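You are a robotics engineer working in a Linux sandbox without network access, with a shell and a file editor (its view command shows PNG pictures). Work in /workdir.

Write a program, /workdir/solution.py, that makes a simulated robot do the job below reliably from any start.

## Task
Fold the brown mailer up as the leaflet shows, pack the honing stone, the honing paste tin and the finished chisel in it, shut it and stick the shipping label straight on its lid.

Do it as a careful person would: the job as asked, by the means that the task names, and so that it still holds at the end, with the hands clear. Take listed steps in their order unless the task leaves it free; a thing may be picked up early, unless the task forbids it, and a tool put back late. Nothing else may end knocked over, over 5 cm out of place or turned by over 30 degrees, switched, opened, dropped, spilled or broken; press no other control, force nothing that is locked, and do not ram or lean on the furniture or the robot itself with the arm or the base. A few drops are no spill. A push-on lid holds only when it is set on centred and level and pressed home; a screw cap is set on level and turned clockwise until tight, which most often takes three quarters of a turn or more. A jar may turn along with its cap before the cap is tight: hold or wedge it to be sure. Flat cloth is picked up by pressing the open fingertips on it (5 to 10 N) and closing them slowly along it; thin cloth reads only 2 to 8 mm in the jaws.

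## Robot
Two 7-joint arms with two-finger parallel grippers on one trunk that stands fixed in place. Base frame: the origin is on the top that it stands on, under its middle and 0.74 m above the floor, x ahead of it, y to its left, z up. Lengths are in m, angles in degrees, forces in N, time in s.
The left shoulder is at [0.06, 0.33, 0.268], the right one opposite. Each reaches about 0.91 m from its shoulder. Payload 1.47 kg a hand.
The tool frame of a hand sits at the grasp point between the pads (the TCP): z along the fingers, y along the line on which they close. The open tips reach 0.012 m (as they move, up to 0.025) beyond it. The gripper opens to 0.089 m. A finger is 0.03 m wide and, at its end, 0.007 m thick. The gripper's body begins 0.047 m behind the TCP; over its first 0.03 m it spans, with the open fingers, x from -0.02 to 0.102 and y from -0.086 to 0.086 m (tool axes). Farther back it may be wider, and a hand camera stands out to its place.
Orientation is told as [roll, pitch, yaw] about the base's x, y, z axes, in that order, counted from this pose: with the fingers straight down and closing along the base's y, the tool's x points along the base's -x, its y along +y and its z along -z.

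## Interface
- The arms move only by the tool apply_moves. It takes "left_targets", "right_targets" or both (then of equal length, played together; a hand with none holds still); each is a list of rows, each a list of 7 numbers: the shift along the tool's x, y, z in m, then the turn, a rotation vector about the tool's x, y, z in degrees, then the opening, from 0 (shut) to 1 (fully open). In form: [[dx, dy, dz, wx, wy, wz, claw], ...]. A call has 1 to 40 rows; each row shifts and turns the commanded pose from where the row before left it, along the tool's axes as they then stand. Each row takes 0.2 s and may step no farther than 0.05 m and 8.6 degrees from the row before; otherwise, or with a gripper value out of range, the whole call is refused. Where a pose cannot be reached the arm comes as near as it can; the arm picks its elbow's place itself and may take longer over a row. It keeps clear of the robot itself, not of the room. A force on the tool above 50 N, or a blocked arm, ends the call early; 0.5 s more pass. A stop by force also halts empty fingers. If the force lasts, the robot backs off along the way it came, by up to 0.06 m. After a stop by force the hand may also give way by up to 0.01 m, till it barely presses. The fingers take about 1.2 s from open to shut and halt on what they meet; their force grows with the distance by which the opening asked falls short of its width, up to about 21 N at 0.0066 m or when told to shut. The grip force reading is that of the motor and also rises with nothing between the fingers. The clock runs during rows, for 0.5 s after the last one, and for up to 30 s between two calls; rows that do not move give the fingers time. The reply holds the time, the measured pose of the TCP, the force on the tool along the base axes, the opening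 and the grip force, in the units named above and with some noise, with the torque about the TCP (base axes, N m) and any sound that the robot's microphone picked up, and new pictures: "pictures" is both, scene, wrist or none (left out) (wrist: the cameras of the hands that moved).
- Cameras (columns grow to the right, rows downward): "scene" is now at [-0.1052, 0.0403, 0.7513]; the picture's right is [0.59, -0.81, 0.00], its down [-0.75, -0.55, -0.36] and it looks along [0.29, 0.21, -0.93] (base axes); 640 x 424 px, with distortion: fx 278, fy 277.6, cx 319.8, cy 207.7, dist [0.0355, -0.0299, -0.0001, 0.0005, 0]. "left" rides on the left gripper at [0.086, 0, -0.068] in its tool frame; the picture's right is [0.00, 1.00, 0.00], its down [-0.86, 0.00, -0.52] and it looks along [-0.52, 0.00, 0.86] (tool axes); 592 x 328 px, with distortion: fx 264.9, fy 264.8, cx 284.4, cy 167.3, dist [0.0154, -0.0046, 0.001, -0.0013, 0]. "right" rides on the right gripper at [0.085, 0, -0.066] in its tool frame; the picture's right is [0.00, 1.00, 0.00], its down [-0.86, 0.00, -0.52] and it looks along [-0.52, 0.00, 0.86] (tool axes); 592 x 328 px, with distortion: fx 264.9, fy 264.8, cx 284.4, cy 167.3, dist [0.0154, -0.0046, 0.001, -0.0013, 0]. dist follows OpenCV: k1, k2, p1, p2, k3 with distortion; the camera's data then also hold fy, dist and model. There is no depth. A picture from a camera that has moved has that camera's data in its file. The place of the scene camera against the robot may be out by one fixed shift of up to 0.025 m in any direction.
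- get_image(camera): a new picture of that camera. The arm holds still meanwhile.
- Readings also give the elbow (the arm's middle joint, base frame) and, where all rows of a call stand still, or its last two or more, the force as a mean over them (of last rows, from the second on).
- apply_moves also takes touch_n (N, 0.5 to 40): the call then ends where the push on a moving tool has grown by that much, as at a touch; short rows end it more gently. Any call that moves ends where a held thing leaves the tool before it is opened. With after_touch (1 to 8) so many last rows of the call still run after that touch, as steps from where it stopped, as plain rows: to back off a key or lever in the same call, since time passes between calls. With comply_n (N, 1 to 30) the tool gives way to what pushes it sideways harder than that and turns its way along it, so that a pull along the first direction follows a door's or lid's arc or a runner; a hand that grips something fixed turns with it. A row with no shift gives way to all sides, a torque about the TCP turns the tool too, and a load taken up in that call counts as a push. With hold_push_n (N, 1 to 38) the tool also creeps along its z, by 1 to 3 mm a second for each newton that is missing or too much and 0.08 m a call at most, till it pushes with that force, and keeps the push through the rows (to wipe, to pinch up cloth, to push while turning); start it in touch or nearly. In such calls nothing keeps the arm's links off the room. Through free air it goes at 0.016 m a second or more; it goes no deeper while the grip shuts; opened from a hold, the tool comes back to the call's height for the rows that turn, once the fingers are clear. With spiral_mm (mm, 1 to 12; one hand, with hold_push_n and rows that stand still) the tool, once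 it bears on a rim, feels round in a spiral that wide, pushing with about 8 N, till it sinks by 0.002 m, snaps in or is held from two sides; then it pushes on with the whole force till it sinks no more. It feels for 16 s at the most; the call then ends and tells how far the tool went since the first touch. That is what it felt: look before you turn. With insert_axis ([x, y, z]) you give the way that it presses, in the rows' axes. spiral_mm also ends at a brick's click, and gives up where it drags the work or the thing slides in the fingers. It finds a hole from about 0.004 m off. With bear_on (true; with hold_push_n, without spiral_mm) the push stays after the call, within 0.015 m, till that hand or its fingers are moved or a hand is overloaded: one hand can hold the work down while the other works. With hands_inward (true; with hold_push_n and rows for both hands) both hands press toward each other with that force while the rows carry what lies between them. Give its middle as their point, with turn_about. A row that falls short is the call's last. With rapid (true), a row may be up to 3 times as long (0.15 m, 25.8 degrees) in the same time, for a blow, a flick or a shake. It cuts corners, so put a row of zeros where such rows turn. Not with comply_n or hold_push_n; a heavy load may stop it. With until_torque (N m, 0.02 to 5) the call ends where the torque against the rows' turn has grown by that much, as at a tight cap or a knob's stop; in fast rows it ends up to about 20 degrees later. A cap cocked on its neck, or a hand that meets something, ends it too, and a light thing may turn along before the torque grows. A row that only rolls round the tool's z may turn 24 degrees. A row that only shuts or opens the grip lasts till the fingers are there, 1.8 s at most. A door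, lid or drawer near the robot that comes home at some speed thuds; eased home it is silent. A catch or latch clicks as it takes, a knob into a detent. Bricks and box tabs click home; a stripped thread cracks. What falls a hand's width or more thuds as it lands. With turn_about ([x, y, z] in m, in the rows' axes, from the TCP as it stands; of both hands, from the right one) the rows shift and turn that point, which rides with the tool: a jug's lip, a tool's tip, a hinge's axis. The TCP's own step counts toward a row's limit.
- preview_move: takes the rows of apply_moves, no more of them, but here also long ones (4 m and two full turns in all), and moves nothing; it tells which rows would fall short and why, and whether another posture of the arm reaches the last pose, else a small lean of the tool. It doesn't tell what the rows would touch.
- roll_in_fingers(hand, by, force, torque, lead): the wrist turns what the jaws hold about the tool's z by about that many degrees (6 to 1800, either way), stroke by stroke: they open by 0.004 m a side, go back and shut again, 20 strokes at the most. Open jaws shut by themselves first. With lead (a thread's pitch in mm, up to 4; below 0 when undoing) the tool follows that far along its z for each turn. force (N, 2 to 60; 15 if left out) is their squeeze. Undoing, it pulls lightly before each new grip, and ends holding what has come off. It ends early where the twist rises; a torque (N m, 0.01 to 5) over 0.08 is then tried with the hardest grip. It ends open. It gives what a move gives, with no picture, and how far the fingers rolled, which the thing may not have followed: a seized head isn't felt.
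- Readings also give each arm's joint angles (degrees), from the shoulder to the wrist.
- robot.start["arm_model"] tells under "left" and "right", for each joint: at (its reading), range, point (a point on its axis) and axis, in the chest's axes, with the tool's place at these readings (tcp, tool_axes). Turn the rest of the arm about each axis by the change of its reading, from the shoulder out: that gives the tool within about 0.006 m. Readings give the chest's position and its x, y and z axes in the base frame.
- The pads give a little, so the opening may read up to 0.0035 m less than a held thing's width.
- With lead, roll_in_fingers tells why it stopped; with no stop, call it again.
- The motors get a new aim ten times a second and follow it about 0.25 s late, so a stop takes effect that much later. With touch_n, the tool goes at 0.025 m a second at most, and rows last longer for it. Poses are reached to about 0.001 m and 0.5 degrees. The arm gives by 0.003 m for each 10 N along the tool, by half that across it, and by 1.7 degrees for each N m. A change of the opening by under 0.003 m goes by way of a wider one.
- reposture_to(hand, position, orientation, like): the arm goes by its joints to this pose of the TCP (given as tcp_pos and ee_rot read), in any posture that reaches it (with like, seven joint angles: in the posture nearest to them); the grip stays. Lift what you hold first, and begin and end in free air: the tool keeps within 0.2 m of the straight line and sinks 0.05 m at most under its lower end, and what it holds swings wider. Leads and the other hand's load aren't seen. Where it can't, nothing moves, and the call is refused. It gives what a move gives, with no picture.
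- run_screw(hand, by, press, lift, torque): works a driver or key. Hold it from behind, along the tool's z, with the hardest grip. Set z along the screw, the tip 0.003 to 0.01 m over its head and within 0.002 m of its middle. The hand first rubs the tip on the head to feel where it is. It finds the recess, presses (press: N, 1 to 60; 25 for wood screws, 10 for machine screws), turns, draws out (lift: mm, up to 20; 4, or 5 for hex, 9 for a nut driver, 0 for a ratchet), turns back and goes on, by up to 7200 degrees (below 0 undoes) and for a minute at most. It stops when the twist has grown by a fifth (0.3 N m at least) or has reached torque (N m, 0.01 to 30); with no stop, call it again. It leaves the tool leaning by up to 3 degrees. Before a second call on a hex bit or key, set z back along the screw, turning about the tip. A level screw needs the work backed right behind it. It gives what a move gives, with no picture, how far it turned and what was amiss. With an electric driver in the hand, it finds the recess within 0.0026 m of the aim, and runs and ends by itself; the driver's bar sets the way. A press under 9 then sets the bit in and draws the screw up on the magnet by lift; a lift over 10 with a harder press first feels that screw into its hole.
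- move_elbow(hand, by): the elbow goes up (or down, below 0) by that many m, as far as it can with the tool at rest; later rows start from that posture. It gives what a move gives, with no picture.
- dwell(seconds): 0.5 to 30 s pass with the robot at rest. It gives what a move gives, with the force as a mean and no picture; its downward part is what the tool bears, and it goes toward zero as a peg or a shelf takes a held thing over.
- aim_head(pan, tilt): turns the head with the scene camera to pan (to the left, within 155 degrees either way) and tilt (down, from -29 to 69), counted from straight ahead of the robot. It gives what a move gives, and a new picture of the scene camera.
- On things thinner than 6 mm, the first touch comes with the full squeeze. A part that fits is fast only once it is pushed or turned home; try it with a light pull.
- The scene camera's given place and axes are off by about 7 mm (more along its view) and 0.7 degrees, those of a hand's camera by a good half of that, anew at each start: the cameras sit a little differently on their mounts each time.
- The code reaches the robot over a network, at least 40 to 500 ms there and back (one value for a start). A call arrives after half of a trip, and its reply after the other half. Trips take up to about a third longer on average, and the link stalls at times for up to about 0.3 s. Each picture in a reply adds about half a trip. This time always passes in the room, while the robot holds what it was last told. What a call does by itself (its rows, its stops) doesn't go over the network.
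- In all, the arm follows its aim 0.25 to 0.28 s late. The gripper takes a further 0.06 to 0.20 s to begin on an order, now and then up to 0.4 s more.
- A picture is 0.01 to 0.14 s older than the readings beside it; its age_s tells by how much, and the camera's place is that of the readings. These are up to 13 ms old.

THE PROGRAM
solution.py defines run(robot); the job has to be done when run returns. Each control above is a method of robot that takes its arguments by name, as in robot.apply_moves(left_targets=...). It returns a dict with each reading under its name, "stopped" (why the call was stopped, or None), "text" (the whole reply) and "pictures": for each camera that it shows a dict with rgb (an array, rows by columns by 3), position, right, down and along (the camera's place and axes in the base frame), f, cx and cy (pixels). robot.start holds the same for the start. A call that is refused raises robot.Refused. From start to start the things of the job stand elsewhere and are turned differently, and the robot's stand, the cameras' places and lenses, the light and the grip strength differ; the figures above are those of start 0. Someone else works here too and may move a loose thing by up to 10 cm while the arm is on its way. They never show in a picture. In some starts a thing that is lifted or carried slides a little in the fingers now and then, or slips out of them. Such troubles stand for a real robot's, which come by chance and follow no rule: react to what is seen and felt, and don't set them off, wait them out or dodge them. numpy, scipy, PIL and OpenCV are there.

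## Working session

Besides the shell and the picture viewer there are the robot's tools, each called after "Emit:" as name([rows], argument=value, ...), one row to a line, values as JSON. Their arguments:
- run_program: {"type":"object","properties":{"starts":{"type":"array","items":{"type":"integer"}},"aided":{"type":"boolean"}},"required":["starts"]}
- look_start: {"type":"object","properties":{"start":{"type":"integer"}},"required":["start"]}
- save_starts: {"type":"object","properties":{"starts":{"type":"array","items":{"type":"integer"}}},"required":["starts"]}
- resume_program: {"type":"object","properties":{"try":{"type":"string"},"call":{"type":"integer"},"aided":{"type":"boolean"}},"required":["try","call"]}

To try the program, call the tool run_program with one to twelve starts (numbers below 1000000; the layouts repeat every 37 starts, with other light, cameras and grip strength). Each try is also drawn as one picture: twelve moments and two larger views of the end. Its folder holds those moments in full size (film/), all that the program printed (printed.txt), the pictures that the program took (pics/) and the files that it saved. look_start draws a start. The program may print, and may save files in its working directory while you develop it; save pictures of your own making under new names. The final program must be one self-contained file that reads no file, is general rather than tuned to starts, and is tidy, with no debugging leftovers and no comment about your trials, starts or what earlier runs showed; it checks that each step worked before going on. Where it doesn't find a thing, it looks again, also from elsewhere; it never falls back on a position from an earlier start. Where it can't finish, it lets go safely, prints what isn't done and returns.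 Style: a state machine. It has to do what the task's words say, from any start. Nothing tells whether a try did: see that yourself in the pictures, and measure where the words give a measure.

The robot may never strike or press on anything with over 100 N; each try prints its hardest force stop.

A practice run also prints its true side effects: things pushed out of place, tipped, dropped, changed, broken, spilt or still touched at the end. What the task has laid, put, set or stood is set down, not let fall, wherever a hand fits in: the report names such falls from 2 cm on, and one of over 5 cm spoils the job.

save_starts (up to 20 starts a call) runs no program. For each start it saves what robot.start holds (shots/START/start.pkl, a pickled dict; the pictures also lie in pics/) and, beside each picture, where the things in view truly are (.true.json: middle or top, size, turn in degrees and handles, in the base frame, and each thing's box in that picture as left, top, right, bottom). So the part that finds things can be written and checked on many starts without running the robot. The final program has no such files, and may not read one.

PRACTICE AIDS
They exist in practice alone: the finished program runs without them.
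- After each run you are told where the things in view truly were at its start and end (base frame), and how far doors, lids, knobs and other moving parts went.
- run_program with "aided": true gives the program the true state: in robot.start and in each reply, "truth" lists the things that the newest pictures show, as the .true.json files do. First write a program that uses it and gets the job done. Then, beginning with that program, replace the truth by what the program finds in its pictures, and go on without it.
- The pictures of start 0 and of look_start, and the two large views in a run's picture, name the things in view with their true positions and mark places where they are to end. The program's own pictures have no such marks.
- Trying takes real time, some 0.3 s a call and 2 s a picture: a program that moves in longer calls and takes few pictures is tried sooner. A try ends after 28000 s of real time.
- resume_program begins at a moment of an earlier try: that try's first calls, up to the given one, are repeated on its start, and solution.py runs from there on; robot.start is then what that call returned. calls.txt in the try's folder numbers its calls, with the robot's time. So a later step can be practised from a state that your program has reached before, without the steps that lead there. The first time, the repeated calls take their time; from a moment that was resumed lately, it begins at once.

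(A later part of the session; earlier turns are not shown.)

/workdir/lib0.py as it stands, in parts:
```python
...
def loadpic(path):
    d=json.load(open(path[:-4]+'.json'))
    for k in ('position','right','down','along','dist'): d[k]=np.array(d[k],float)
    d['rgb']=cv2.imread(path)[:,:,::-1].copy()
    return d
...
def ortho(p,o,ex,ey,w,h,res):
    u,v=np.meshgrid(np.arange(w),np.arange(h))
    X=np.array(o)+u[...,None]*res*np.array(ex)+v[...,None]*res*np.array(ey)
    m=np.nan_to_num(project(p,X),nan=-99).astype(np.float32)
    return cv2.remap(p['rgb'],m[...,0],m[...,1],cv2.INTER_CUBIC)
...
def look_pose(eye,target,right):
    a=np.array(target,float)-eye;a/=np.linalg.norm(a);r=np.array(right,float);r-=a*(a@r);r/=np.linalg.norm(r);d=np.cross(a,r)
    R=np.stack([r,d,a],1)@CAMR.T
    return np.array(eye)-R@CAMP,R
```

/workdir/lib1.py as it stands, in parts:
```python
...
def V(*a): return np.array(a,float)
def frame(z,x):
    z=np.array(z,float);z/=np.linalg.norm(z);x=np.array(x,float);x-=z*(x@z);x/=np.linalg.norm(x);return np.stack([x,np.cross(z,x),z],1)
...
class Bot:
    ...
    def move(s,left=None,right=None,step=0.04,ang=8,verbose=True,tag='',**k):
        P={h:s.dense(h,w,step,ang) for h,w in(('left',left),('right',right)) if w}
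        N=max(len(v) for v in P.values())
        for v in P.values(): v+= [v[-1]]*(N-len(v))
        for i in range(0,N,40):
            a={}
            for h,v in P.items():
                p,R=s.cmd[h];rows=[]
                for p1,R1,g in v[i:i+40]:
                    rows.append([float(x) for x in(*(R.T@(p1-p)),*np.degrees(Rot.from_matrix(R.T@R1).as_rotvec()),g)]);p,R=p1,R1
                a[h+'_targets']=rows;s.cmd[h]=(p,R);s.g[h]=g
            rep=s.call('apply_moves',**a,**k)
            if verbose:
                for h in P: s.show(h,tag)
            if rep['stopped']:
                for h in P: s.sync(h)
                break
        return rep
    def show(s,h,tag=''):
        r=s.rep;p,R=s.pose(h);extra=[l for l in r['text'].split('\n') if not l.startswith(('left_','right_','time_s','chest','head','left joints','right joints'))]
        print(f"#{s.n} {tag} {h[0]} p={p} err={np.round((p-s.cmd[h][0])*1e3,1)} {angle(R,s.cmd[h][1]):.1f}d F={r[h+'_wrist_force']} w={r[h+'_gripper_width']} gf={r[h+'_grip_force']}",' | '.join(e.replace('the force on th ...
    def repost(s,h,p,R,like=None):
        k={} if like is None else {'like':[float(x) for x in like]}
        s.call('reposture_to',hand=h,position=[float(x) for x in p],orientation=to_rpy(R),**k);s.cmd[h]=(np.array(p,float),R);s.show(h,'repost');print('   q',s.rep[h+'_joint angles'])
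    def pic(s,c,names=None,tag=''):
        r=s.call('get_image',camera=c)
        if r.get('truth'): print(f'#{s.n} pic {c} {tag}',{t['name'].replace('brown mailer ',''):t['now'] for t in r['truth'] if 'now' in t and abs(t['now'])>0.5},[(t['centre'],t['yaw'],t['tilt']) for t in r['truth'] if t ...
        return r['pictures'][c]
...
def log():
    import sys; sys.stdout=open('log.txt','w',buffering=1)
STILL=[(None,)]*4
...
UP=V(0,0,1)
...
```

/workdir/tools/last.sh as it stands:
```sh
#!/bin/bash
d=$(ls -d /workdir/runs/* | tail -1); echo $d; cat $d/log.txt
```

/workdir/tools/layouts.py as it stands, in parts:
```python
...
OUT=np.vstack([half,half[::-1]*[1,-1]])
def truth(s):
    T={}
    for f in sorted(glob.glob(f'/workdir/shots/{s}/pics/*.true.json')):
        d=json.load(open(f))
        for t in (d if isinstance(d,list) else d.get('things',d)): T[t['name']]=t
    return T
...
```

View /workdir/v/a.png

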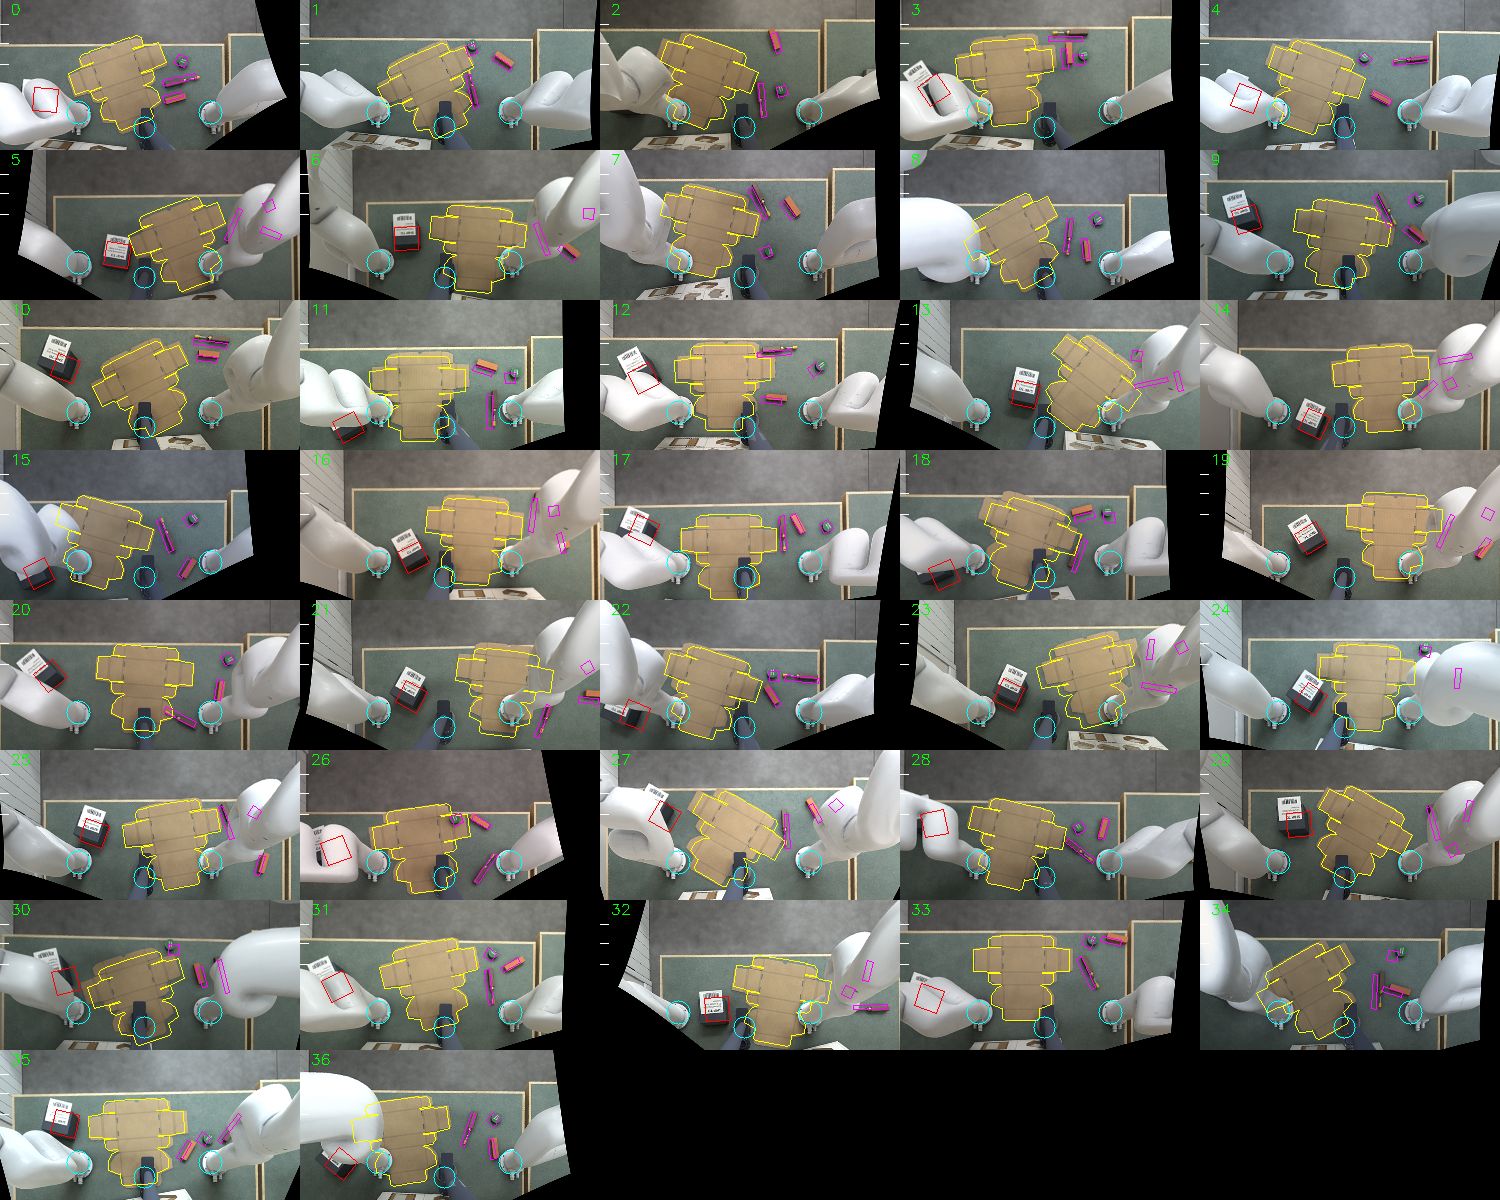

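```bash
cd /workdir
python3 -c "
import pickle,numpy as np
np.set_printoptions(precision=4,suppress=True,linewidth=200)
s=pickle.load(open('shots/33/start.pkl','rb'))
print(s.keys()); print(s['text'][:1500])
for h in('left','right'):
    m=s['arm_model'][h]
    for k,v in m.items(): print(h,k,np.array(v) if not isinstance(v,str) else v)
import glob
for i in range(37):
    s=pickle.load(open(f'shots/{i}/start.pkl','rb'))
    if i<12: print(i,s['left_tcp_pos'],s['left_ee_rot'],s['left_joint angles'],s['right_tcp_pos'],s['right_joint angles'],s['chest position'])
"; cat runs/013_start33/log.txt | head -40
```

```text
dict_keys(['stopped', 'text', 'time_s', 'left_tcp_pos', 'left_ee_rot', 'left_wrist_force', 'left_ft_torque', 'left_gripper_width', 'left_grip_force', 'left_joint angles', 'left_elbow', 'right_tcp_pos', 'right_ee_rot', 'right_wrist_force', 'right_ft_torque', 'right_gripper_width', 'right_grip_force', 'right_joint angles', 'right_elbow', 'chest position', 'chest axes', 'head pan, tilt', 'pictures', 'arm_model'])
time_s: 0.0
left_tcp_pos: [0.3943, 0.2423, 0.2953]
left_ee_rot: [0.0, 0.0, 0.0]
left_wrist_force: [0.6, -0.4, -0.6]
left_ft_torque: [0.02, 0.02, -0.01]
left_gripper_width: 0.0888
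left_grip_force: 0.0
left_joint angles: [35.9, -27.5, -17.2, 130.6, -8.1, 75.9, -157.5]
left_elbow: [-0.0018, 0.3973, 0.5509]
right_tcp_pos: [0.4268, -0.1791, 0.282]
right_ee_rot: [0.0, 0.0, 0.0]
right_wrist_force: [0.9, -0.5, 0.3]
right_ft_torque: [-0.03, 0.03, 0.02]
right_gripper_width: 0.0889
right_grip_force: 0.2
right_joint angles: [81.9, -26.5, -49.9, 123.4, -20.7, 75.4, -139.4]
right_elbow: [0.0827, -0.4386, 0.5439]
chest position: [-0.0001, -0.0, 0.2681]
chest axes: [[1.0, -0.0002, 0.0], [0.0002, 1.0, 0.0], [0.0, 0.0, 1.0]]
head pan, tilt: [15.8, 65.4]
left at [  35.94  -27.46  -17.25  130.62   -8.1    75.91 -157.49]
left range [[-175.  175.]
 [-116.  118.]
 [-175.  175.]
 [  -3.  181.]
 [-175.  175.]
 [ -95.  178.]
 [-175.  175.]]
left point [[ 0.06    0.33    0.    ]
 [ 0.06    0.33    0.    ]
 [-0.0494  0.4093  0.26  ]
 [-0.0042  0.3958  0.2831]
 [ 0.3241  0.2715  0.2742]
 [ 0.3241  0.2715  0.2742]
 [ 0.3943  0.2424  0.1772]]
left axis [[ 0.      0.     -1.    ]
 [ 0.587   0.8096  0.    ]
 [ 0.3733 -0.2707 -0.8873]
 [ 0.3475  0.9276 -0.1367]
 [-0.896   0.3715  0.2434]
 [ 0.383   0.9237 -0.0001]
 [ 0.      0.0001  1.    ]]
left slides [False False False False False False False]
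left tcp [0.3943 0.2424 0.0274]
left tool_axes [[-1.      0.0001  0.    ]
 [ 0.0001  1.     -0.0001]
 [ 0.     -0.0001 -1.    ]]
right at [  81.88  -26.53  -49.91  123.42  -20.69   75.36 -139.41]
right range [[-175.  175.]
 [-116.  118.]
 [-175.  175.]
 [  -3.  181.]
 [-175.  175.]
 [ -95.  178.]
 [-175.  175.]]
right point [[ 0.06   -0.33    0.    ]
 [ 0.06   -0.33    0.    ]
 [ 0.0415 -0.4596  0.2622]
 [ 0.0855 -0.4353  0.2773]
 [ 0.369  -0.2286  0.2609]
 [ 0.369  -0.2286  0.2609]
 [ 0.4267 -0.1792  0.1639]]
right axis [[ 0.      0.      1.    ]
 [-0.99    0.1413  0.    ]
 [-0.0631 -0.4422  0.8947]
 [-0.5408  0.7686  0.3418]
 [ 0.7349  0.6294 -0.2527]
 [-0.6505  0.7595 -0.0001]
 [ 0.0001  0.     -1.    ]]
right slides [False False False False False False False]
right tcp [ 0.4267 -0.1792  0.0141]
right tool_axes [[-1.      0.0002 -0.0001]
 [ 0.0002  1.      0.    ]
 [ 0.0001  0.     -1.    ]]
0 [0.3885, 0.2515, 0.3454] [0.0, 0.0, 0.0] [59.6, -34.5, -33.1, 122.7, -18.0, 87.3, -147.7] [0.5022, -0.0672, 0.27] [7.2, 8.0, 25.3, 101.3, -3.6, 71.6, -146.7] [-0.0001, -0.0001, 0.268]
1 [0.4062, 0.2217, 0.3221] [0.0, 0.0, 0.0] [36.9, -23.7, -15.8, 123.6, -6.4, 79.3, -156.4] [0.3719, -0.1226, 0.301] [56.5, -21.6, -19.3, 125.1, -7.2, 75.6, -139.7] [-0.0, -0.0001, 0.2682]
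2 [0.4301, 0.4321, 0.2353] [0.0, 0.0, 0.0] [-47.2, -19.2, 28.9, 132.7, 10.1, 64.7, 155.9] [0.3902, -0.0327, 0.3074] [36.8, -6.9, 4.9, 111.4, 0.6, 75.4, -138.5] [0.0001, 0.0002, 0.2679]
3 [0.366, 0.2834, 0.3286] [0.0, 0.0, 0.0] [63.9, -45.3, -36.6, 128.9, -25.1, 90.2, -143.7] [0.458, -0.0672, 0.2357] [26.1, 1.2, 7.4, 114.4, -0.2, 64.5, -146.4] [0.0, -0.0001, 0.2681]
4 [0.398, 0.2362, 0.3199] [0.0, 0.0, 0.0] [36.0, -26.2, -16.3, 125.8, -7.3, 79.6, -157.3] [0.3673, -0.1356, 0.3399] [60.5, -24.4, -22.2, 120.3, -9.1, 82.6, -138.8] [-0.0002, 0.0002, 0.268]
5 [0.4627, -0.0047, 0.2799] [0.0, 0.0, 0.0] [27.6, 9.1, 13.2, 97.6, -2.1, 73.6, -138.8] [0.068, -0.7304, 0.3073] [-88.6, -15.3, -0.2, 119.7, -0.1, 75.5, 91.2] [-0.0002, 0.0, 0.2681]
6 [0.5097, -0.0367, 0.2621] [0.0, 0.0, 0.0] [30.6, 21.2, 10.8, 84.1, -4.0, 75.1, -138.3] [0.0683, -0.7304, 0.3083] [-87.1, -15.3, -1.5, 119.5, -0.4, 75.8, 91.5] [-0.0002, 0.0, 0.2681]
7 [0.4483, 0.4579, 0.29] [0.0, 0.0, 0.0] [-72.3, -20.8, 46.7, 120.4, 15.6, 74.7, 148.2] [0.542, -0.0158, 0.2516] [9.4, 22.2, 29.4, 87.1, -11.2, 73.6, -139.8] [0.0, -0.0001, 0.268]
8 [0.4012, 0.3523, 0.2651] [0.0, 0.0, 0.0] [-55.4, -37.0, 41.4, 134.7, 24.2, 76.1, 153.5] [0.386, -0.0669, 0.3254] [37.2, -11.8, 1.5, 113.4, 0.3, 78.3, -141.3] [0.0, -0.0, 0.2679]
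9 [0.4485, 0.1141, 0.2481] [0.0, 0.0, 0.0] [26.2, -5.5, 2.8, 119.7, 0.3, 65.8, -151.1] [0.4256, -0.3221, 0.2545] [-58.7, -35.0, 49.3, 132.1, 26.9, 74.3, 157.1] [-0.0002, -0.0, 0.2681]
10 [0.4594, 0.0548, 0.2736] [0.0, 0.0, 0.0] [29.3, 1.5, 5.3, 107.6, -0.2, 70.9, -145.3] [0.4532, -0.4239, 0.3149] [-66.8, -21.9, 44.7, 117.3, 15.5, 79.0, 152.8] [-0.0, 0.0, 0.2682]
11 [0.4601, 0.2053, 0.3006] [0.0, 0.0, 0.0] [72.0, -18.2, -47.6, 116.9, -13.8, 76.0, -150.8] [0.3752, -0.1123, 0.3402] [48.0, -18.9, -11.1, 117.2, -3.6, 81.4, -141.9] [0.0001, 0.0001, 0.2679]
#1 repost l p=[0.3011 0.1162 0.1157] err=[0.6 0.4 0.1] 0.2d F=[0.4, -0.1, 0.7] w=0.0888 gf=0.1 
   q [-16.4, -33.7, 59.4, 153.6, 37.7, 51.7, 102.7]
#3  l p=[0.3011 0.116  0.0188] err=[0.6 0.2 8.2] 0.2d F=[1.3, -0.5, 0.3] w=0.0799 gf=0.1 stopped in row 6 (left hand): touch
#4  l p=[0.3018 0.1158 0.0181] err=[ 0.7 -0.2 -0.7] 0.2d F=[-2.2, 2.4, 9.6] w=0.0807 gf=4.5 
#5  l p=[0.3148 0.1069 0.0189] err=[-36.3  20.9   0.1] 7.2d F=[-0.1, 0.0, -0.1] w=0.0824 gf=0.9 stopped in row 5 (left hand): the held thing left the tool; the commanded pose is now the measured one
#6 pic left  {} [([0.33, 0.107, 0.002], 91.0, 0)]
#7  l p=[0.3513 0.0361 0.0172] err=[ 0.2  0.1 -1.6] 0.2d F=[0.1, -0.3, 4.5] w=0.083 gf=0.0 
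#8 pic left  {} [([0.348, 0.068, 0.002], 90.0, 0)]
#10  l p=[0.3389 0.1432 0.0233] err=[ 0.9 -0.6 13.9] 0.4d F=[-0.1, -0.5, 2.9] w=0.0795 gf=0.0 stopped in row 6 (left hand): touch
#11  l p=[0.3397 0.1425 0.0217] err=[ 0.8 -0.7 -1.6] 0.5d F=[-3.5, 4.7, 20.9] w=0.0819 gf=10.3 
#12 repost r p=[0.5018 0.0176 0.0898] err=[-1.  -0.4 -0.2] 0.4d F=[0.4, -0.9, 0.0] w=0.0889 gf=0.2 
   q [23.0, 73.6, 20.7, 29.4, 5.2, 115.9, 126.9]
#13  r p=[0.4706 0.0176 0.0238] err=[-0.2 -0.4 -0.2] 0.2d F=[-0.3, 0.0, -0.8] w=0.0359 gf=0.4 
#14 8 r p=[0.4688 0.0166 0.0361] err=[-0.2 -1.4 -1.6] 0.2d F=[2.1, -1.1, -3.0] w=0.0366 gf=0.9 
#15 16 r p=[0.4667 0.0165 0.0445] err=[ 0.  -1.5 -0.4] 0.4d F=[2.5, -2.4, -4.3] w=0.0367 gf=2.8 
#16 25 r p=[0.4638 0.0163 0.051 ] err=[ 1.7 -1.7 -1.1] 0.6d F=[4.9, -2.1, -3.5] w=0.0367 gf=2.8 
#17 45 r p=[0.4483 0.0171 0.0653] err=[ 1.2 -0.9  1. ] 0.6d F=[4.4, -1.5, -0.5] w=0.0367 gf=3.2 
#18 60 r p=[0.4322 0.0169 0.0711] err=[ 1.6 -1.1  1.4] 0.4d F=[4.5, -0.6, -0.7] w=0.0367 gf=2.3 
#19 pic right  {'front wall': 56.1, 'right outer wall': 0.8, 'right back ear': 0.9} [([0.346, 0.066, 0.002], 89.0, 0)]
#20 fold 90 r p=[0.3942 0.0173 0.0731] err=[ 1.  -0.7  2. ] 0.5d F=[5.7, -0.1, -1.1] w=0.0367 gf=2.9 
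#21 pic right  {'front wall': 84.7, 'right outer wall': 0.8, 'right back ear': 0.9} [([0.346, 0.066, 0.002], 88.0, 0)]
#22 back r p=[0.4404 0.0177 0.0675] err=[-2.1 -0.3  0.7] 0.1d F=[0.7, -0.6, -0.1] w=0.0887 gf=0.0 
#23 pic right  {'front wall': 43.0, 'right outer wall': 0.8, 'right back ear': 0.9} [([0.346, 0.066, 0.002], 88.0, 0)]
#24  r p=[0.4395 0.0171 0.0789] err=[ 9.3 -0.9  8.9] 2.2d F=[11.2, -1.8, 12.4] w=0.0374 gf=3.1 
#25 fold 110 r p=[0.3829 0.0188 0.0823] err=[ 9.2  0.8 16.8] 2.8d F=[10.4, -4.6, 22.0] w=0.0393 gf=9.5 
#26 pic right  {'front wall': 85.7, 'right back ear': 0.9, 'left outer wall': 0.6} [([0.345, 0.065, 0.002], 88.0, 0)]
#27 back r p=[0.4237 0.0184 0.0821] err=[-1.8  0.4  0.4] 0.3d F=[0.2, 0.7, 0.7] w=0.0886 gf=0.1 
#28 pic right  {'front wall': 46.1, 'right back ear': 0.8, 'left outer wall': 0.6} [([0.345, 0.065, 0.002], 88.0, 0)]
#30 pic right  {'front wall': 46.0, 'right back ear': 0.8, 'left outer wall': 0.6} [([0.345, 0.065, 0.002], 88.0, 0)]
#31  r p=[0.4395 0.0166 0.0793] err=[ 9.3 -1.4  9.3] 2.0d F=[10.7, -0.9, 10.8] w=0.0366 gf=3.5 
#32 fold 125 r p=[0.3775 0.0192 0.0822] err=[14.4  1.2 21.8] 3.5d F=[15.5, -8.4, 29.5] w=0.0402 gf=13.3 
#33 pic right  {'front wall': 89.2, 'right back ear': 0.8, 'left outer wall': 0.6} [([0.344, 0.066, 0.002], 87.0, 0)]
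#34 back r p=[0.4088 0.0171 0.0885] err=[-1.2 -0.9 -0. ] 0.1d F=[0.0, -0.2, 0.0] w=0.0888 gf=0.0 
#35 pic right  {'front wall': 49.3, 'right back ear': 0.8, 'left outer wall': 0.6} [([0.344, 0.066, 0.002], 87.0, 0)]
#36  r p=[0.4387 0.0173 0.0781] err=[ 8.5 -0.7  8.1] 1.9d F=[9.1, -2.7, 11.4] w=0.0369 gf=2.9 
#37 fold 140 r p=[0.3734 0.0204 0.0811] err=[19.2  2.4 28.4] 4.3d F=[18.4, -6.8, 36.0] w=0.0418 gf=17.1 
#38 pic right  {'front wall': 90.3, 'right back ear': 0.8, 'left outer wall': 0.8} [([0.343, 0.066, 0.002], 86.0, 0)]
#39 back r p=[0.3936 0.0162 0.0915] err=[ 0.4 -1.8  0.4] 0.2d F=[0.7, -0.6, -0.4] w=0.0888 gf=0.0 
#40 pic right  {'front wall': 50.8, 'right back ear': 0.8, 'left outer wall': 0.8} [([0.343, 0.066, 0.002], 86.0, 0)]
#41  r p=[0.439  0.0167 0.0768] err=[ 8.8 -1.3  6.8] 1.8d F=[8.9, -1.4, 8.7] w=0.0359 gf=2.5 
```

```bash
cd /workdir && cat > solution.py <<'EOF'
import sys; sys.path.insert(0,'/workdir')
from lib1 import *
def run(robot):
    log();b=Bot(robot);t0=time.time()
    X=V(1,0,0);Y=V(0,1,0)
    # right hand vertical, left camera looks at it from the left side
    P=V(0.36,-0.16,0.16)
    p,R=look_pose(V(0.36,0.14,0.24),P+V(0,0,0.05),-X*-1)
    if R[2,2]>-0.2: p,R=look_pose(V(0.36,0.14,0.24),P+V(0,0,0.05),-X)
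    print(p,R)
    b.repost('right',P,frame(-UP,-Y))
    b.repost('left',p,R)
    for g in (1,0.6,0.35,0.15,0):
        b.move(right=[(None,None,g)]+STILL);b.pic('left')
    b.move(right=[(None,frame(-UP,X))]);b.pic('left')
    b.move(right=[(None,None,0.4)]+STILL);b.pic('left')
    print(time.time()-t0)
EOF
```

```text
(no output)
```

Emit:
run_program(starts=[33,33,33,33])

```text
start 33: the program ran to its end; ended at 27 s after 16 calls; force stops 0; side effects: none; picture: runs/015_start33/film.png
truly, at the start (base frame, m): brown mailer middle [0.321, 0.116, 0.002], turned 90.0 degrees; honing stone middle [0.418, -0.334, 0.009], turned -102.0 degrees; brown mailer inside top [0.317, 0.116, 0.003], turned 90.0 degrees; honing paste tin middle [0.411, -0.218, 0.009], turned -25.0 degrees; finished chisel middle [0.256, -0.209, 0.01], turned -154.0 degrees; shipping label middle [0.162, 0.565, 0.075], turned 71.0 degrees; brown mailer right front ear middle [0.412, 0.248, 0.002], turned to -0.0 degrees (shut 90.0, open 0.0); brown mailer right outer wall middle [0.321, 0.256, 0.002], turned to 0.0 degrees (shut 90.0, open 0.0); brown mailer right wall top middle [0.321, 0.29, 0.002], turned to 0.0 degrees (shut 90.0, open 0.0); brown mailer left inner wall middle [0.32, -0.094, 0.002], turned to 0.0 degrees (shut 90.0, open 0.0); brown mailer right inner wall middle [0.321, 0.325, 0.002], turned to 0.0 degrees (shut 90.0, open 0.0); brown mailer front wall middle [0.413, 0.115, 0.002], turned to 0.0 degrees (shut 90.0, open 0.0); brown mailer left wall top middle [0.32, -0.059, 0.002], turned to 0.0 degrees (shut 90.0, open 0.0); brown mailer left front ear middle [0.412, -0.017, 0.002], turned to -0.0 degrees (shut 90.0, open 0.0); brown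 mailer right back ear middle [0.229, 0.248, 0.002], turned to 0.0 degrees (shut 90.0, open 0.0); brown mailer left outer wall middle [0.32, -0.024, 0.002], turned to 0.0 degrees (shut 90.0, open 0.0)
truly, at the end (base frame, m): brown mailer middle [0.321, 0.116, 0.002], turned 90.0 degrees; honing stone middle [0.418, -0.334, 0.009], turned -102.0 degrees; brown mailer inside top [0.317, 0.116, 0.003], turned 90.0 degrees; honing paste tin middle [0.411, -0.218, 0.009], turned -25.0 degrees; finished chisel middle [0.256, -0.209, 0.01], turned -154.0 degrees; shipping label middle [0.162, 0.565, 0.075], turned 71.0 degrees; brown mailer left inner wall middle [0.32, -0.094, 0.002], turned to 0.0 degrees (shut 90.0, open 0.0); brown mailer left wall top middle [0.32, -0.059, 0.002], turned to 0.0 degrees (shut 90.0, open 0.0); brown mailer left outer wall middle [0.32, -0.024, 0.002], turned to 0.0 degrees (shut 90.0, open 0.0); brown mailer left front ear middle [0.412, -0.017, 0.002], turned to -0.0 degrees (shut 90.0, open 0.0); brown mailer left back ear middle [0.229, -0.017, 0.002], turned to 0.0 degrees (shut 90.0, open 0.0); brown mailer front wall middle [0.413, 0.115, 0.002], turned to 0.0 degrees (shut 90.0, open 0.0); brown mailer back wall middle [0.227, 0.116, 0.002], turned to -0.0 degrees (shut 90.0, open 0.0); brown mailer left lid wing middle [0.135, -0.005, 0.002], turned to 0.0 degrees (shut 90.0, open 0.0); brown mailer right front ear middle [0.412, 0.248, 0.002], turned to -0.0 degrees (shut 90.0, open 0.0); brown mailer right outer wall middle [0.321, 0.256, 0.002], turned to 0.0 degrees (shut 90.0, open 0.0)
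truly, parts that move: brown mailer right front ear turns from 90 (shut) to 0 (open) degrees: -0 at the start, -0 to -0 on the way, -0 at the end; brown mailer right outer wall turns from 90 (shut) to 0 (open) degrees: 0 at the start, 0 to 0 on the way, 0 at the end; brown mailer right wall top turns from 90 (shut) to 0 (open) degrees: 0 at the start, 0 to 0 on the way, 0 at the end; brown mailer left inner wall turns from 90 (shut) to 0 (open) degrees: 0 at the start, 0 to 0 on the way, 0 at the end; brown mailer right inner wall turns from 90 (shut) to 0 (open) degrees: 0 at the start, 0 to 0 on the way, 0 at the end; brown mailer front wall turns from 90 (shut) to 0 (open) degrees: 0 at the start, 0 to 0 on the way, 0 at the end; brown mailer left wall top turns from 90 (shut) to 0 (open) degrees: 0 at the start, 0 to 0 on the way, 0 at the end; brown mailer left front ear turns from 90 (shut) to 0 (open) degrees: -0 at the start, -0 to -0 on the way, -0 at the end
```

```bash
cd /workdir; ls runs; tools/last.sh
```

```text
003_start0
004_start0
005_start33
006_start33
007_start33
008_start33
009_start33
010_start33
011_start33
012_start33
013_start33
014_start33
015_start33
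/workdir/runs/015_start33
[0.36   0.034  0.2682] [[ 0.      1.      0.    ]
 [ 0.5989  0.     -0.8009]
 [-0.8009  0.     -0.5989]]
#1 repost r p=[ 0.3601 -0.1595  0.1597] err=[ 0.1  0.5 -0.3] 0.2d F=[-0.5, -0.3, -0.2] w=0.0889 gf=0.2 
   q [-49.6, -60.5, 67.6, 143.0, 55.0, 79.0, 75.0]
#2 repost l p=[0.3594 0.0341 0.2685] err=[-0.6  0.1  0.3] 0.3d F=[-0.9, 0.8, -0.5] w=0.0888 gf=0.0 
   q [15.2, -25.5, 9.4, 148.0, 69.8, 55.4, 72.5]
#3  r p=[ 0.3601 -0.1598  0.1595] err=[ 0.1  0.2 -0.5] 0.2d F=[-0.5, 1.1, 0.1] w=0.0889 gf=0.0 
#5  r p=[ 0.3601 -0.1598  0.1594] err=[ 0.1  0.2 -0.6] 0.2d F=[-0.1, 0.1, -0.9] w=0.0529 gf=0.0 
#7  r p=[ 0.3601 -0.1598  0.1594] err=[ 0.1  0.2 -0.6] 0.1d F=[-0.2, 0.0, -0.4] w=0.031 gf=0.0 
#9  r p=[ 0.3601 -0.1598  0.1593] err=[ 0.1  0.2 -0.7] 0.1d F=[0.1, 0.5, 0.7] w=0.0129 gf=0.1 
#11  r p=[ 0.3601 -0.1598  0.1593] err=[ 0.1  0.2 -0.7] 0.1d F=[-0.8, -0.3, 0.6] w=0.0 gf=22.7 
#13  r p=[ 0.3597 -0.1608  0.1592] err=[-0.3 -0.8 -0.8] 0.4d F=[0.2, 0.0, -0.4] w=0.0 gf=22.4 
#15  r p=[ 0.3599 -0.1607  0.1602] err=[-0.1 -0.7  0.2] 0.3d F=[0.3, 0.9, -0.5] w=0.036 gf=0.0 
22.215255975723267
```

```bash
cd /workdir && ls runs/015_start33/pics | grep png && cat > /tmp/a.py <<'EOF'
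import sys; sys.path.insert(0,'/workdir')
from lib1 import *
import glob
fs=sorted(glob.glob('runs/015_start33/pics/0*_left.png'))[1:]
T=[]
for i,f in enumerate(fs):
    p=loadpic(f);res=0.0006
    o=V(0.36+0.11,-0.16+(0.012 if i<5 else 0.01),0.16+0.2)
    im=ortho(p,o,(-1,0,0),(0,0,-1),366,400,res)[:,:,::-1].copy()
    im=(255*(im/255.)**0.6).astype(np.uint8)
    for k in range(-100,101,20): x=int((110+k)/0.6);cv2.line(im,(x,0),(x,399),(0,0,255) if k==0 else (0,200,0),1) if k%40==0 else None
    for k in range(0,220,20): y=int((200+24-k)/0.6);cv2.line(im,(0,y),(12,y),(0,255,255),1);cv2.putText(im,str(k),(13,y+4),0,0.35,(0,0,255),1)
    T.append(im)
T.append(T[0]*0)
cv2.imwrite('v/a.png',np.vstack([np.hstack(T[:4]),np.hstack(T[4:8])]))
EOF
python3 /tmp/a.py
```

```text
000_left.png
000_right.png
000_scene.png
005_left.png
007_left.png
010_left.png
012_left.png
014_left.png
017_left.png
019_left.png
```

View /workdir/v/a.png

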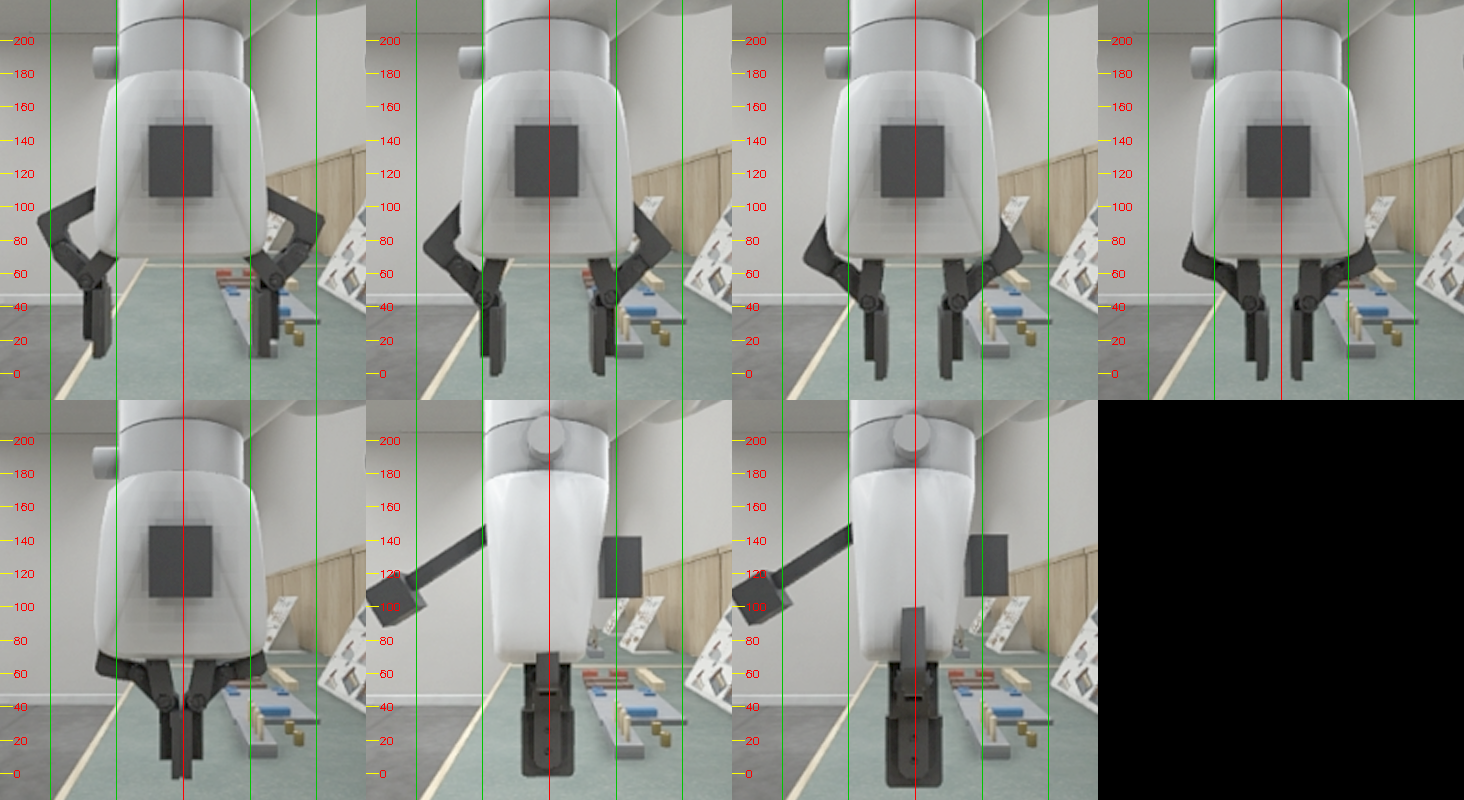

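```bash
cd /workdir
mkdir -p src && cat > src/a_core.py <<'EOF'
import cv2
import numpy as np
from scipy import ndimage, optimize
from scipy.spatial.transform import Rotation

HANDS = ("left", "right")
EX, EY, UP = np.eye(3)
SPAN = 0.089                        # full opening of a gripper
HOME_AXES = np.diag([-1.0, 1.0, -1.0])
STILL = [(None,)]                   # a waypoint that stays where it is


class Failed(Exception):
    """A step could not be done, or its check showed that it did not work."""


# ---------------------------------------------------------------- geometry

def vec(*values):
    return np.array(values, float)


def unit(v):
    return np.asarray(v, float) / np.linalg.norm(v)


def turn(axis, degrees):
    return Rotation.from_rotvec(np.radians(degrees) * unit(axis)).as_matrix()


def sin(degrees):
    return np.sin(np.radians(degrees))


def cos(degrees):
    return np.cos(np.radians(degrees))


def heading(v):
    return float(np.degrees(np.arctan2(v[1], v[0])))


def wrap(degrees, period=360.0):
    return (degrees + period / 2) % period - period / 2


def angle_between(a, b):
    return np.degrees(Rotation.from_matrix(a.T @ b).magnitude())


def tool_axes(camera_side, lean_to=None, lean=0.0):
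    """Fingers down, camera toward camera_side, then the wrist leaned toward lean_to."""
    x = unit(vec(camera_side[0], camera_side[1], 0))
    axes = np.stack([x, np.cross(-UP, x), -UP], 1)
    return axes if lean_to is None else turn(np.cross(UP, lean_to), lean) @ axes


def tip_reach(grip):
    """How far the fingertips stand beyond the TCP at this opening."""
    return np.interp(grip, [0, .12, .25, .38, .5, .62, .75, .88, 1],
                     [24.3, 24.9, 25.1, 24.8, 23.8, 22.1, 19.6, 16.2, 12.3]) / 1000


def tip_offset(axes, grip, side=None):
    """From the TCP to midway between the tips, or to the pad's end of the finger that lies toward side."""
    across = 0.0 if side is None else np.sign(axes[:, 1] @ side) * grip * SPAN / 2
    return axes @ vec(0, across, tip_reach(grip))


def tip_at(point, axes, grip, side=None):
    """The waypoint that puts that tip at point."""
    return point - tip_offset(axes, grip, side), axes, grip


def other(hand):
    return "right" if hand == "left" else "left"


def side_of(hand):
    return 1 if hand == "left" else -1


# ---------------------------------------------------------------- the arms

class Rig:
    """The robot, with the commanded pose of each hand kept in the base frame."""

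    def __init__(self, robot):
        self.robot = robot
        self.reply = robot.start
        self.aim, self.grip = {}, {}
        self.shoulder = {h: vec(0.06, 0.33 * side_of(h), 0) for h in HANDS}
        for hand in HANDS:
            self.resync(hand)
            self.grip[hand] = float(np.clip(self.width(hand) / SPAN, 0, 1))

    def call(self, name, **arguments):
        self.reply = getattr(self.robot, name)(**arguments)
        return self.reply

    def pose(self, hand):
        axes = Rotation.from_euler("xyz", self.reply[hand + "_ee_rot"], degrees=True).as_matrix()
        return vec(*self.reply[hand + "_tcp_pos"]), axes @ HOME_AXES

    def width(self, hand):
        return self.reply[hand + "_gripper_width"]

    def force(self, hand):
        return vec(*self.reply[hand + "_wrist_force"])

    def tip(self, hand, side=None):
        position, axes = self.pose(hand)
        return position + tip_offset(axes, self.width(hand) / SPAN, side)

    def resync(self, hand):
        self.aim[hand] = self.pose(hand)

    def _poses(self, hand, waypoints, step, swing):
        """One pose per row. A waypoint is (position, axes, grip); what is left out or None stays."""
        position, axes = self.aim[hand]
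        grip, poses = self.grip[hand], []
        for waypoint in waypoints:
            given = (*waypoint, None, None)[:3]
            goal, goal_axes, grip = (old if new is None else new for new, old in zip(given, (position, axes, grip)))
            spin = Rotation.from_matrix(axes.T @ goal_axes).as_rotvec()
            rows = max(np.linalg.norm(goal - position) / step, np.degrees(np.linalg.norm(spin)) / swing)
            rows = max(1, int(np.ceil(rows - 1e-6)))
            for part in np.arange(1, rows + 1) / rows:
                poses.append((position + (goal - position) * part,
                              axes @ Rotation.from_rotvec(spin * part).as_matrix(), grip))
            position, axes = goal, goal_axes
        return poses

    def play(self, paths, step=0.045, swing=8.4, **options):
        """Runs waypoints for one or both hands. Returns why the move ended early, or None."""
        plans = {hand: self._poses(hand, path, step, swing) for hand, path in paths.items()}
        length = max(len(plan) for plan in plans.values())
        for plan in plans.values():
            plan += plan[-1:] * (length - len(plan))
        for first in range(0, length, 40):
            targets = {}
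            for hand, plan in plans.items():
                rows = targets[hand + "_targets"] = []
                for goal, goal_axes, grip in plan[first:first + 40]:
                    position, axes = self.aim[hand]
                    spin = np.degrees(Rotation.from_matrix(axes.T @ goal_axes).as_rotvec())
                    rows.append([float(v) for v in (*(axes.T @ (goal - position)), *spin, grip)])
                    self.aim[hand], self.grip[hand] = (goal, goal_axes), grip
            reply = self.call("apply_moves", **targets, **options)
            reason = reply["stopped"] or ("out of reach" if "out of reach" in reply["text"] else None)
            if reason or "hold_push_n" in options or "comply_n" in options:
                for hand in plans:
                    self.resync(hand)
            if reason:
                return reason
        return None

    def move(self, hand, waypoints, **options):
        return self.play({hand: waypoints}, **options)

    def shift(self, hand, by, grip=None, **options):
        return self.move(hand, [(self.aim[hand][0] + by, None, grip)], **options)

    def set_grip(self, hand, grip):
        return self.move(hand, [(None, None, grip)])

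    def route(self, hand, goal, height):
        """Waypoints up to height, round the shoulder and down to goal; the wrist rolls the way that it can."""
        position, axes = self.aim[hand]
        end, end_axes, grip = goal
        shoulder = self.shoulder[hand]

        def polar(p, a):
            lean = Rotation.align_vectors([a[:, 2]], [-UP])[0]
            bearing = heading(p - 0.25 * a[:, 2] - shoulder)
            roll = wrap(bearing - heading(lean.inv().apply(a[:, 0])))
            return np.r_[np.hypot(*(p - shoulder)[:2]), heading(p - shoulder), lean.as_rotvec(), bearing, roll]

        first, last = polar(position, axes), polar(end, end_axes)
        joint = self.reply[hand + "_joint angles"][6] * -ROLL_SIGN[hand]
        if abs(first[6]) > 120 and abs(joint) > 120:
            first[6] = joint + wrap(first[6] - joint)
        count = int(np.ceil(max(np.linalg.norm((end - position)[:2]) / 0.044, abs(last[6] - first[6] - last[5] + first[5]) / 8,
                                angle_between(axes, end_axes) / 8, 1)))
        low, high = max(position[2], height), max(end[2], height)
        path = [(vec(*position[:2], low), axes)] if low > position[2] + 0.002 else []
        for part in np.arange(1, count + 1) / count:
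            radius, azimuth, *lean, bearing, roll = first + (last - first) * part
            place = shoulder + vec(radius * cos(azimuth), radius * sin(azimuth), low + (high - low) * part)
            upright = tool_axes((cos(bearing - roll), sin(bearing - roll)))
            path.append((place, Rotation.from_rotvec(lean).as_matrix() @ upright, grip))
        return path + [goal]

    def travel(self, height, **goals):
        reason = self.play({hand: self.route(hand, goal, height) for hand, goal in goals.items()})
        if reason:
            raise Failed("a hand did not get to its place: " + reason)

    def press(self, hand, push):
        """From just above a surface: down to the touch, then a push that lasts while the other hand works."""
        self.shift(hand, -0.022 * UP, touch_n=4, step=0.004)
        down = [float(v) for v in self.aim[hand][1].T @ -UP]
        self.move(hand, STILL * 6, hold_push_n=push, bear_on=True, insert_axis=down)


ROLL_SIGN = {"left": -1, "right": -1}
EOF
cat > dev.py <<'EOF'
"""dev harness: loads src/*.py into one namespace, adds logging + truth"""
import sys, glob, time, pickle, os
for f in sorted(glob.glob('/workdir/src/*.py')): exec(compile(open(f).read(),f,'exec'),globals())
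np.set_printoptions(precision=4,suppress=True,linewidth=220)
TRUTH={}
class Spy:
    def __init__(s,robot):
        s._r=robot;s.start=robot.start;s.Refused=robot.Refused;s.n=0;s.take(robot.start);s.quiet=False
    def take(s,rep):
        for t in rep.get('truth') or []: TRUTH[t['name'].replace('brown mailer ','')]=t
    def __getattr__(s,name):
        f=getattr(s._r,name)
        def g(**k):
            s.n+=1;rep=f(**k);s.take(rep)
            fr=sys._getframe(1);names=[]
            while fr:
                if fr.f_code.co_name not in('call','play','move','shift','run','<lambda>','<module>','g') and ('/workdir' in fr.f_code.co_filename or 'solution' in fr.f_code.co_filename): names.append(f'{fr.f_code.co_name}:{fr.f_lineno}')
                fr=fr.f_back
            hs=[h for h in HANDS if h+'_targets' in k or k.get('hand')==h]
            extra=[l for l in rep['text'].split('\n') if not l.startswith(('left_','right_','time_s','chest','head','left joints','right joints','truth'))]
            ex=' | '.join(extra).replace("the force on the tool changed by as much as was asked; the commanded pose now lies on the row's line, as far along as the tool got",'touch')[:230]
            o=f"#{s.n} {rep['time_s']:.0f}s {'<'.join(names[:2])} {name if name!='apply_moves' else ''}"
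            for h in hs: o+=f" {h[0]}{np.round(np.array(rep[h+'_tcp_pos'])*1e3,1)} F={rep[h+'_wrist_force']} w={rep[h+'_gripper_width']*1e3:.1f}"+(f" T={rep[h+'_ft_torque']} q={np.round(rep[h+'_joint angles']).astype(int)}" if VERB else '')
            if rep.get('truth'):
                T=rep['truth'];o+=' '+str({SHORT(t['name']):t['now'] for t in T if 'now' in t and abs(t['now'])>0.9})+str([(t['centre'],t['yaw'],t['tilt']) for t in T if t['name']=='brown mailer'])
            print(o,ex);return rep
        return g
VERB=True
def SHORT(n): return n.replace('brown mailer ','').replace('right ','+').replace('left ','-').replace(' wall','')
def log(): sys.stdout=open('log.txt','w',buffering=1)
def true_box():
    t=TRUTH['brown mailer'];R=turn(UP,t['yaw']-90);return vec(t['centre'][0],t['centre'][1],0),R[:,0],R[:,1]
EOF
cat > solution.py <<'EOF'
import sys; sys.path.insert(0,'/workdir')
from dev import *
def run(robot):
    log();r=Rig(Spy(robot));t0=time.time()
    pic=lambda c:r.call('get_image',camera=c)
    c,X,Y=true_box()
    w='left' if c[1]>0 else 'right';h=other(w);s=side_of(w);y0=0.03*s
    RH=tool_axes(-X,unit(-X*0.5-s*Y),28)
    RW=tool_axes(s*Y,X,6);g=0.45
    H=c+0.0615*X+y0*Y+0.0015*UP;L=0.063
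    r.travel(0.15,**{h:tip_at(c-0.04*X+y0*Y+0.018*UP,RH,0),w:tip_at(H+(L+0.006)*X+0.012*UP,RW,g,X)})
    r.press(h,28)
    r.shift(w,-0.02*UP,touch_n=2,step=0.003);print('tip',r.tip(w,X)-H)
    r.move(w,[(r.aim[w][0]-X*0.003-UP*0.001,)]+STILL*6,hold_push_n=12,insert_axis=[float(v) for v in RW.T@-X]);print('tip',r.tip(w,X)-H)
    arc=lambda a,rad:rad*(X*cos(a)+UP*sin(a))
    p=r.aim[w][0]
    r.move(w,[(p+arc(a,L-.001)-arc(0,L-.001),) for a in np.linspace(0,48,13)[1:]],hold_push_n=12,insert_axis=[float(v) for v in RW.T@-arc(15,1)]);print('tip',r.tip(w,X)-H)
    pic(w)
    R0=tool_axes(s*Y)
    r.move(w,[tip_at(H+arc(58,0.057),RW,g,X),tip_at(H+arc(70,0.048),RW,g,X),tip_at(H+arc(87,0.036),R0,g,X)],step=0.01);pic(w)
    def held(a,g=0,rad=0.030): return tip_at(H+arc(a,rad),tool_axes(s*Y,X,90-a),g)
    r.move(w,[held(88,0.2)],step=0.01);r.set_grip(w,0);pic(w)
    r.shift(h,0.05*UP)
    r.travel(0.15,**{h:(vec(0.3,-0.3*s,0.25),tool_axes(-s*Y),0)})
    # move the blank forward a little to see whether anything holds it
    d=vec(0.33-c[0],0,0)
    if d[0]>0.02:
        r.shift(w,d,step=0.015);H=H+d;pic('scene')
    a0=88
    for A in (110,125,135,145):
        r.move(w,[held(a) for a in np.linspace(a0,A,int(abs(A-a0)/5)+2)[1:]]+STILL*2);pic(w)
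        a1=A-50
        r.move(w,[held(a) for a in np.linspace(A,a1,10)[1:]]+STILL*2);pic(w)
        r.set_grip(w,0.7);pic(w)
        r.set_grip(w,0);a0=a1
    r.set_grip(w,0.5);r.shift(w,0.1*UP);pic('scene');print(time.time()-t0)
EOF
```

```text
(no output)
```

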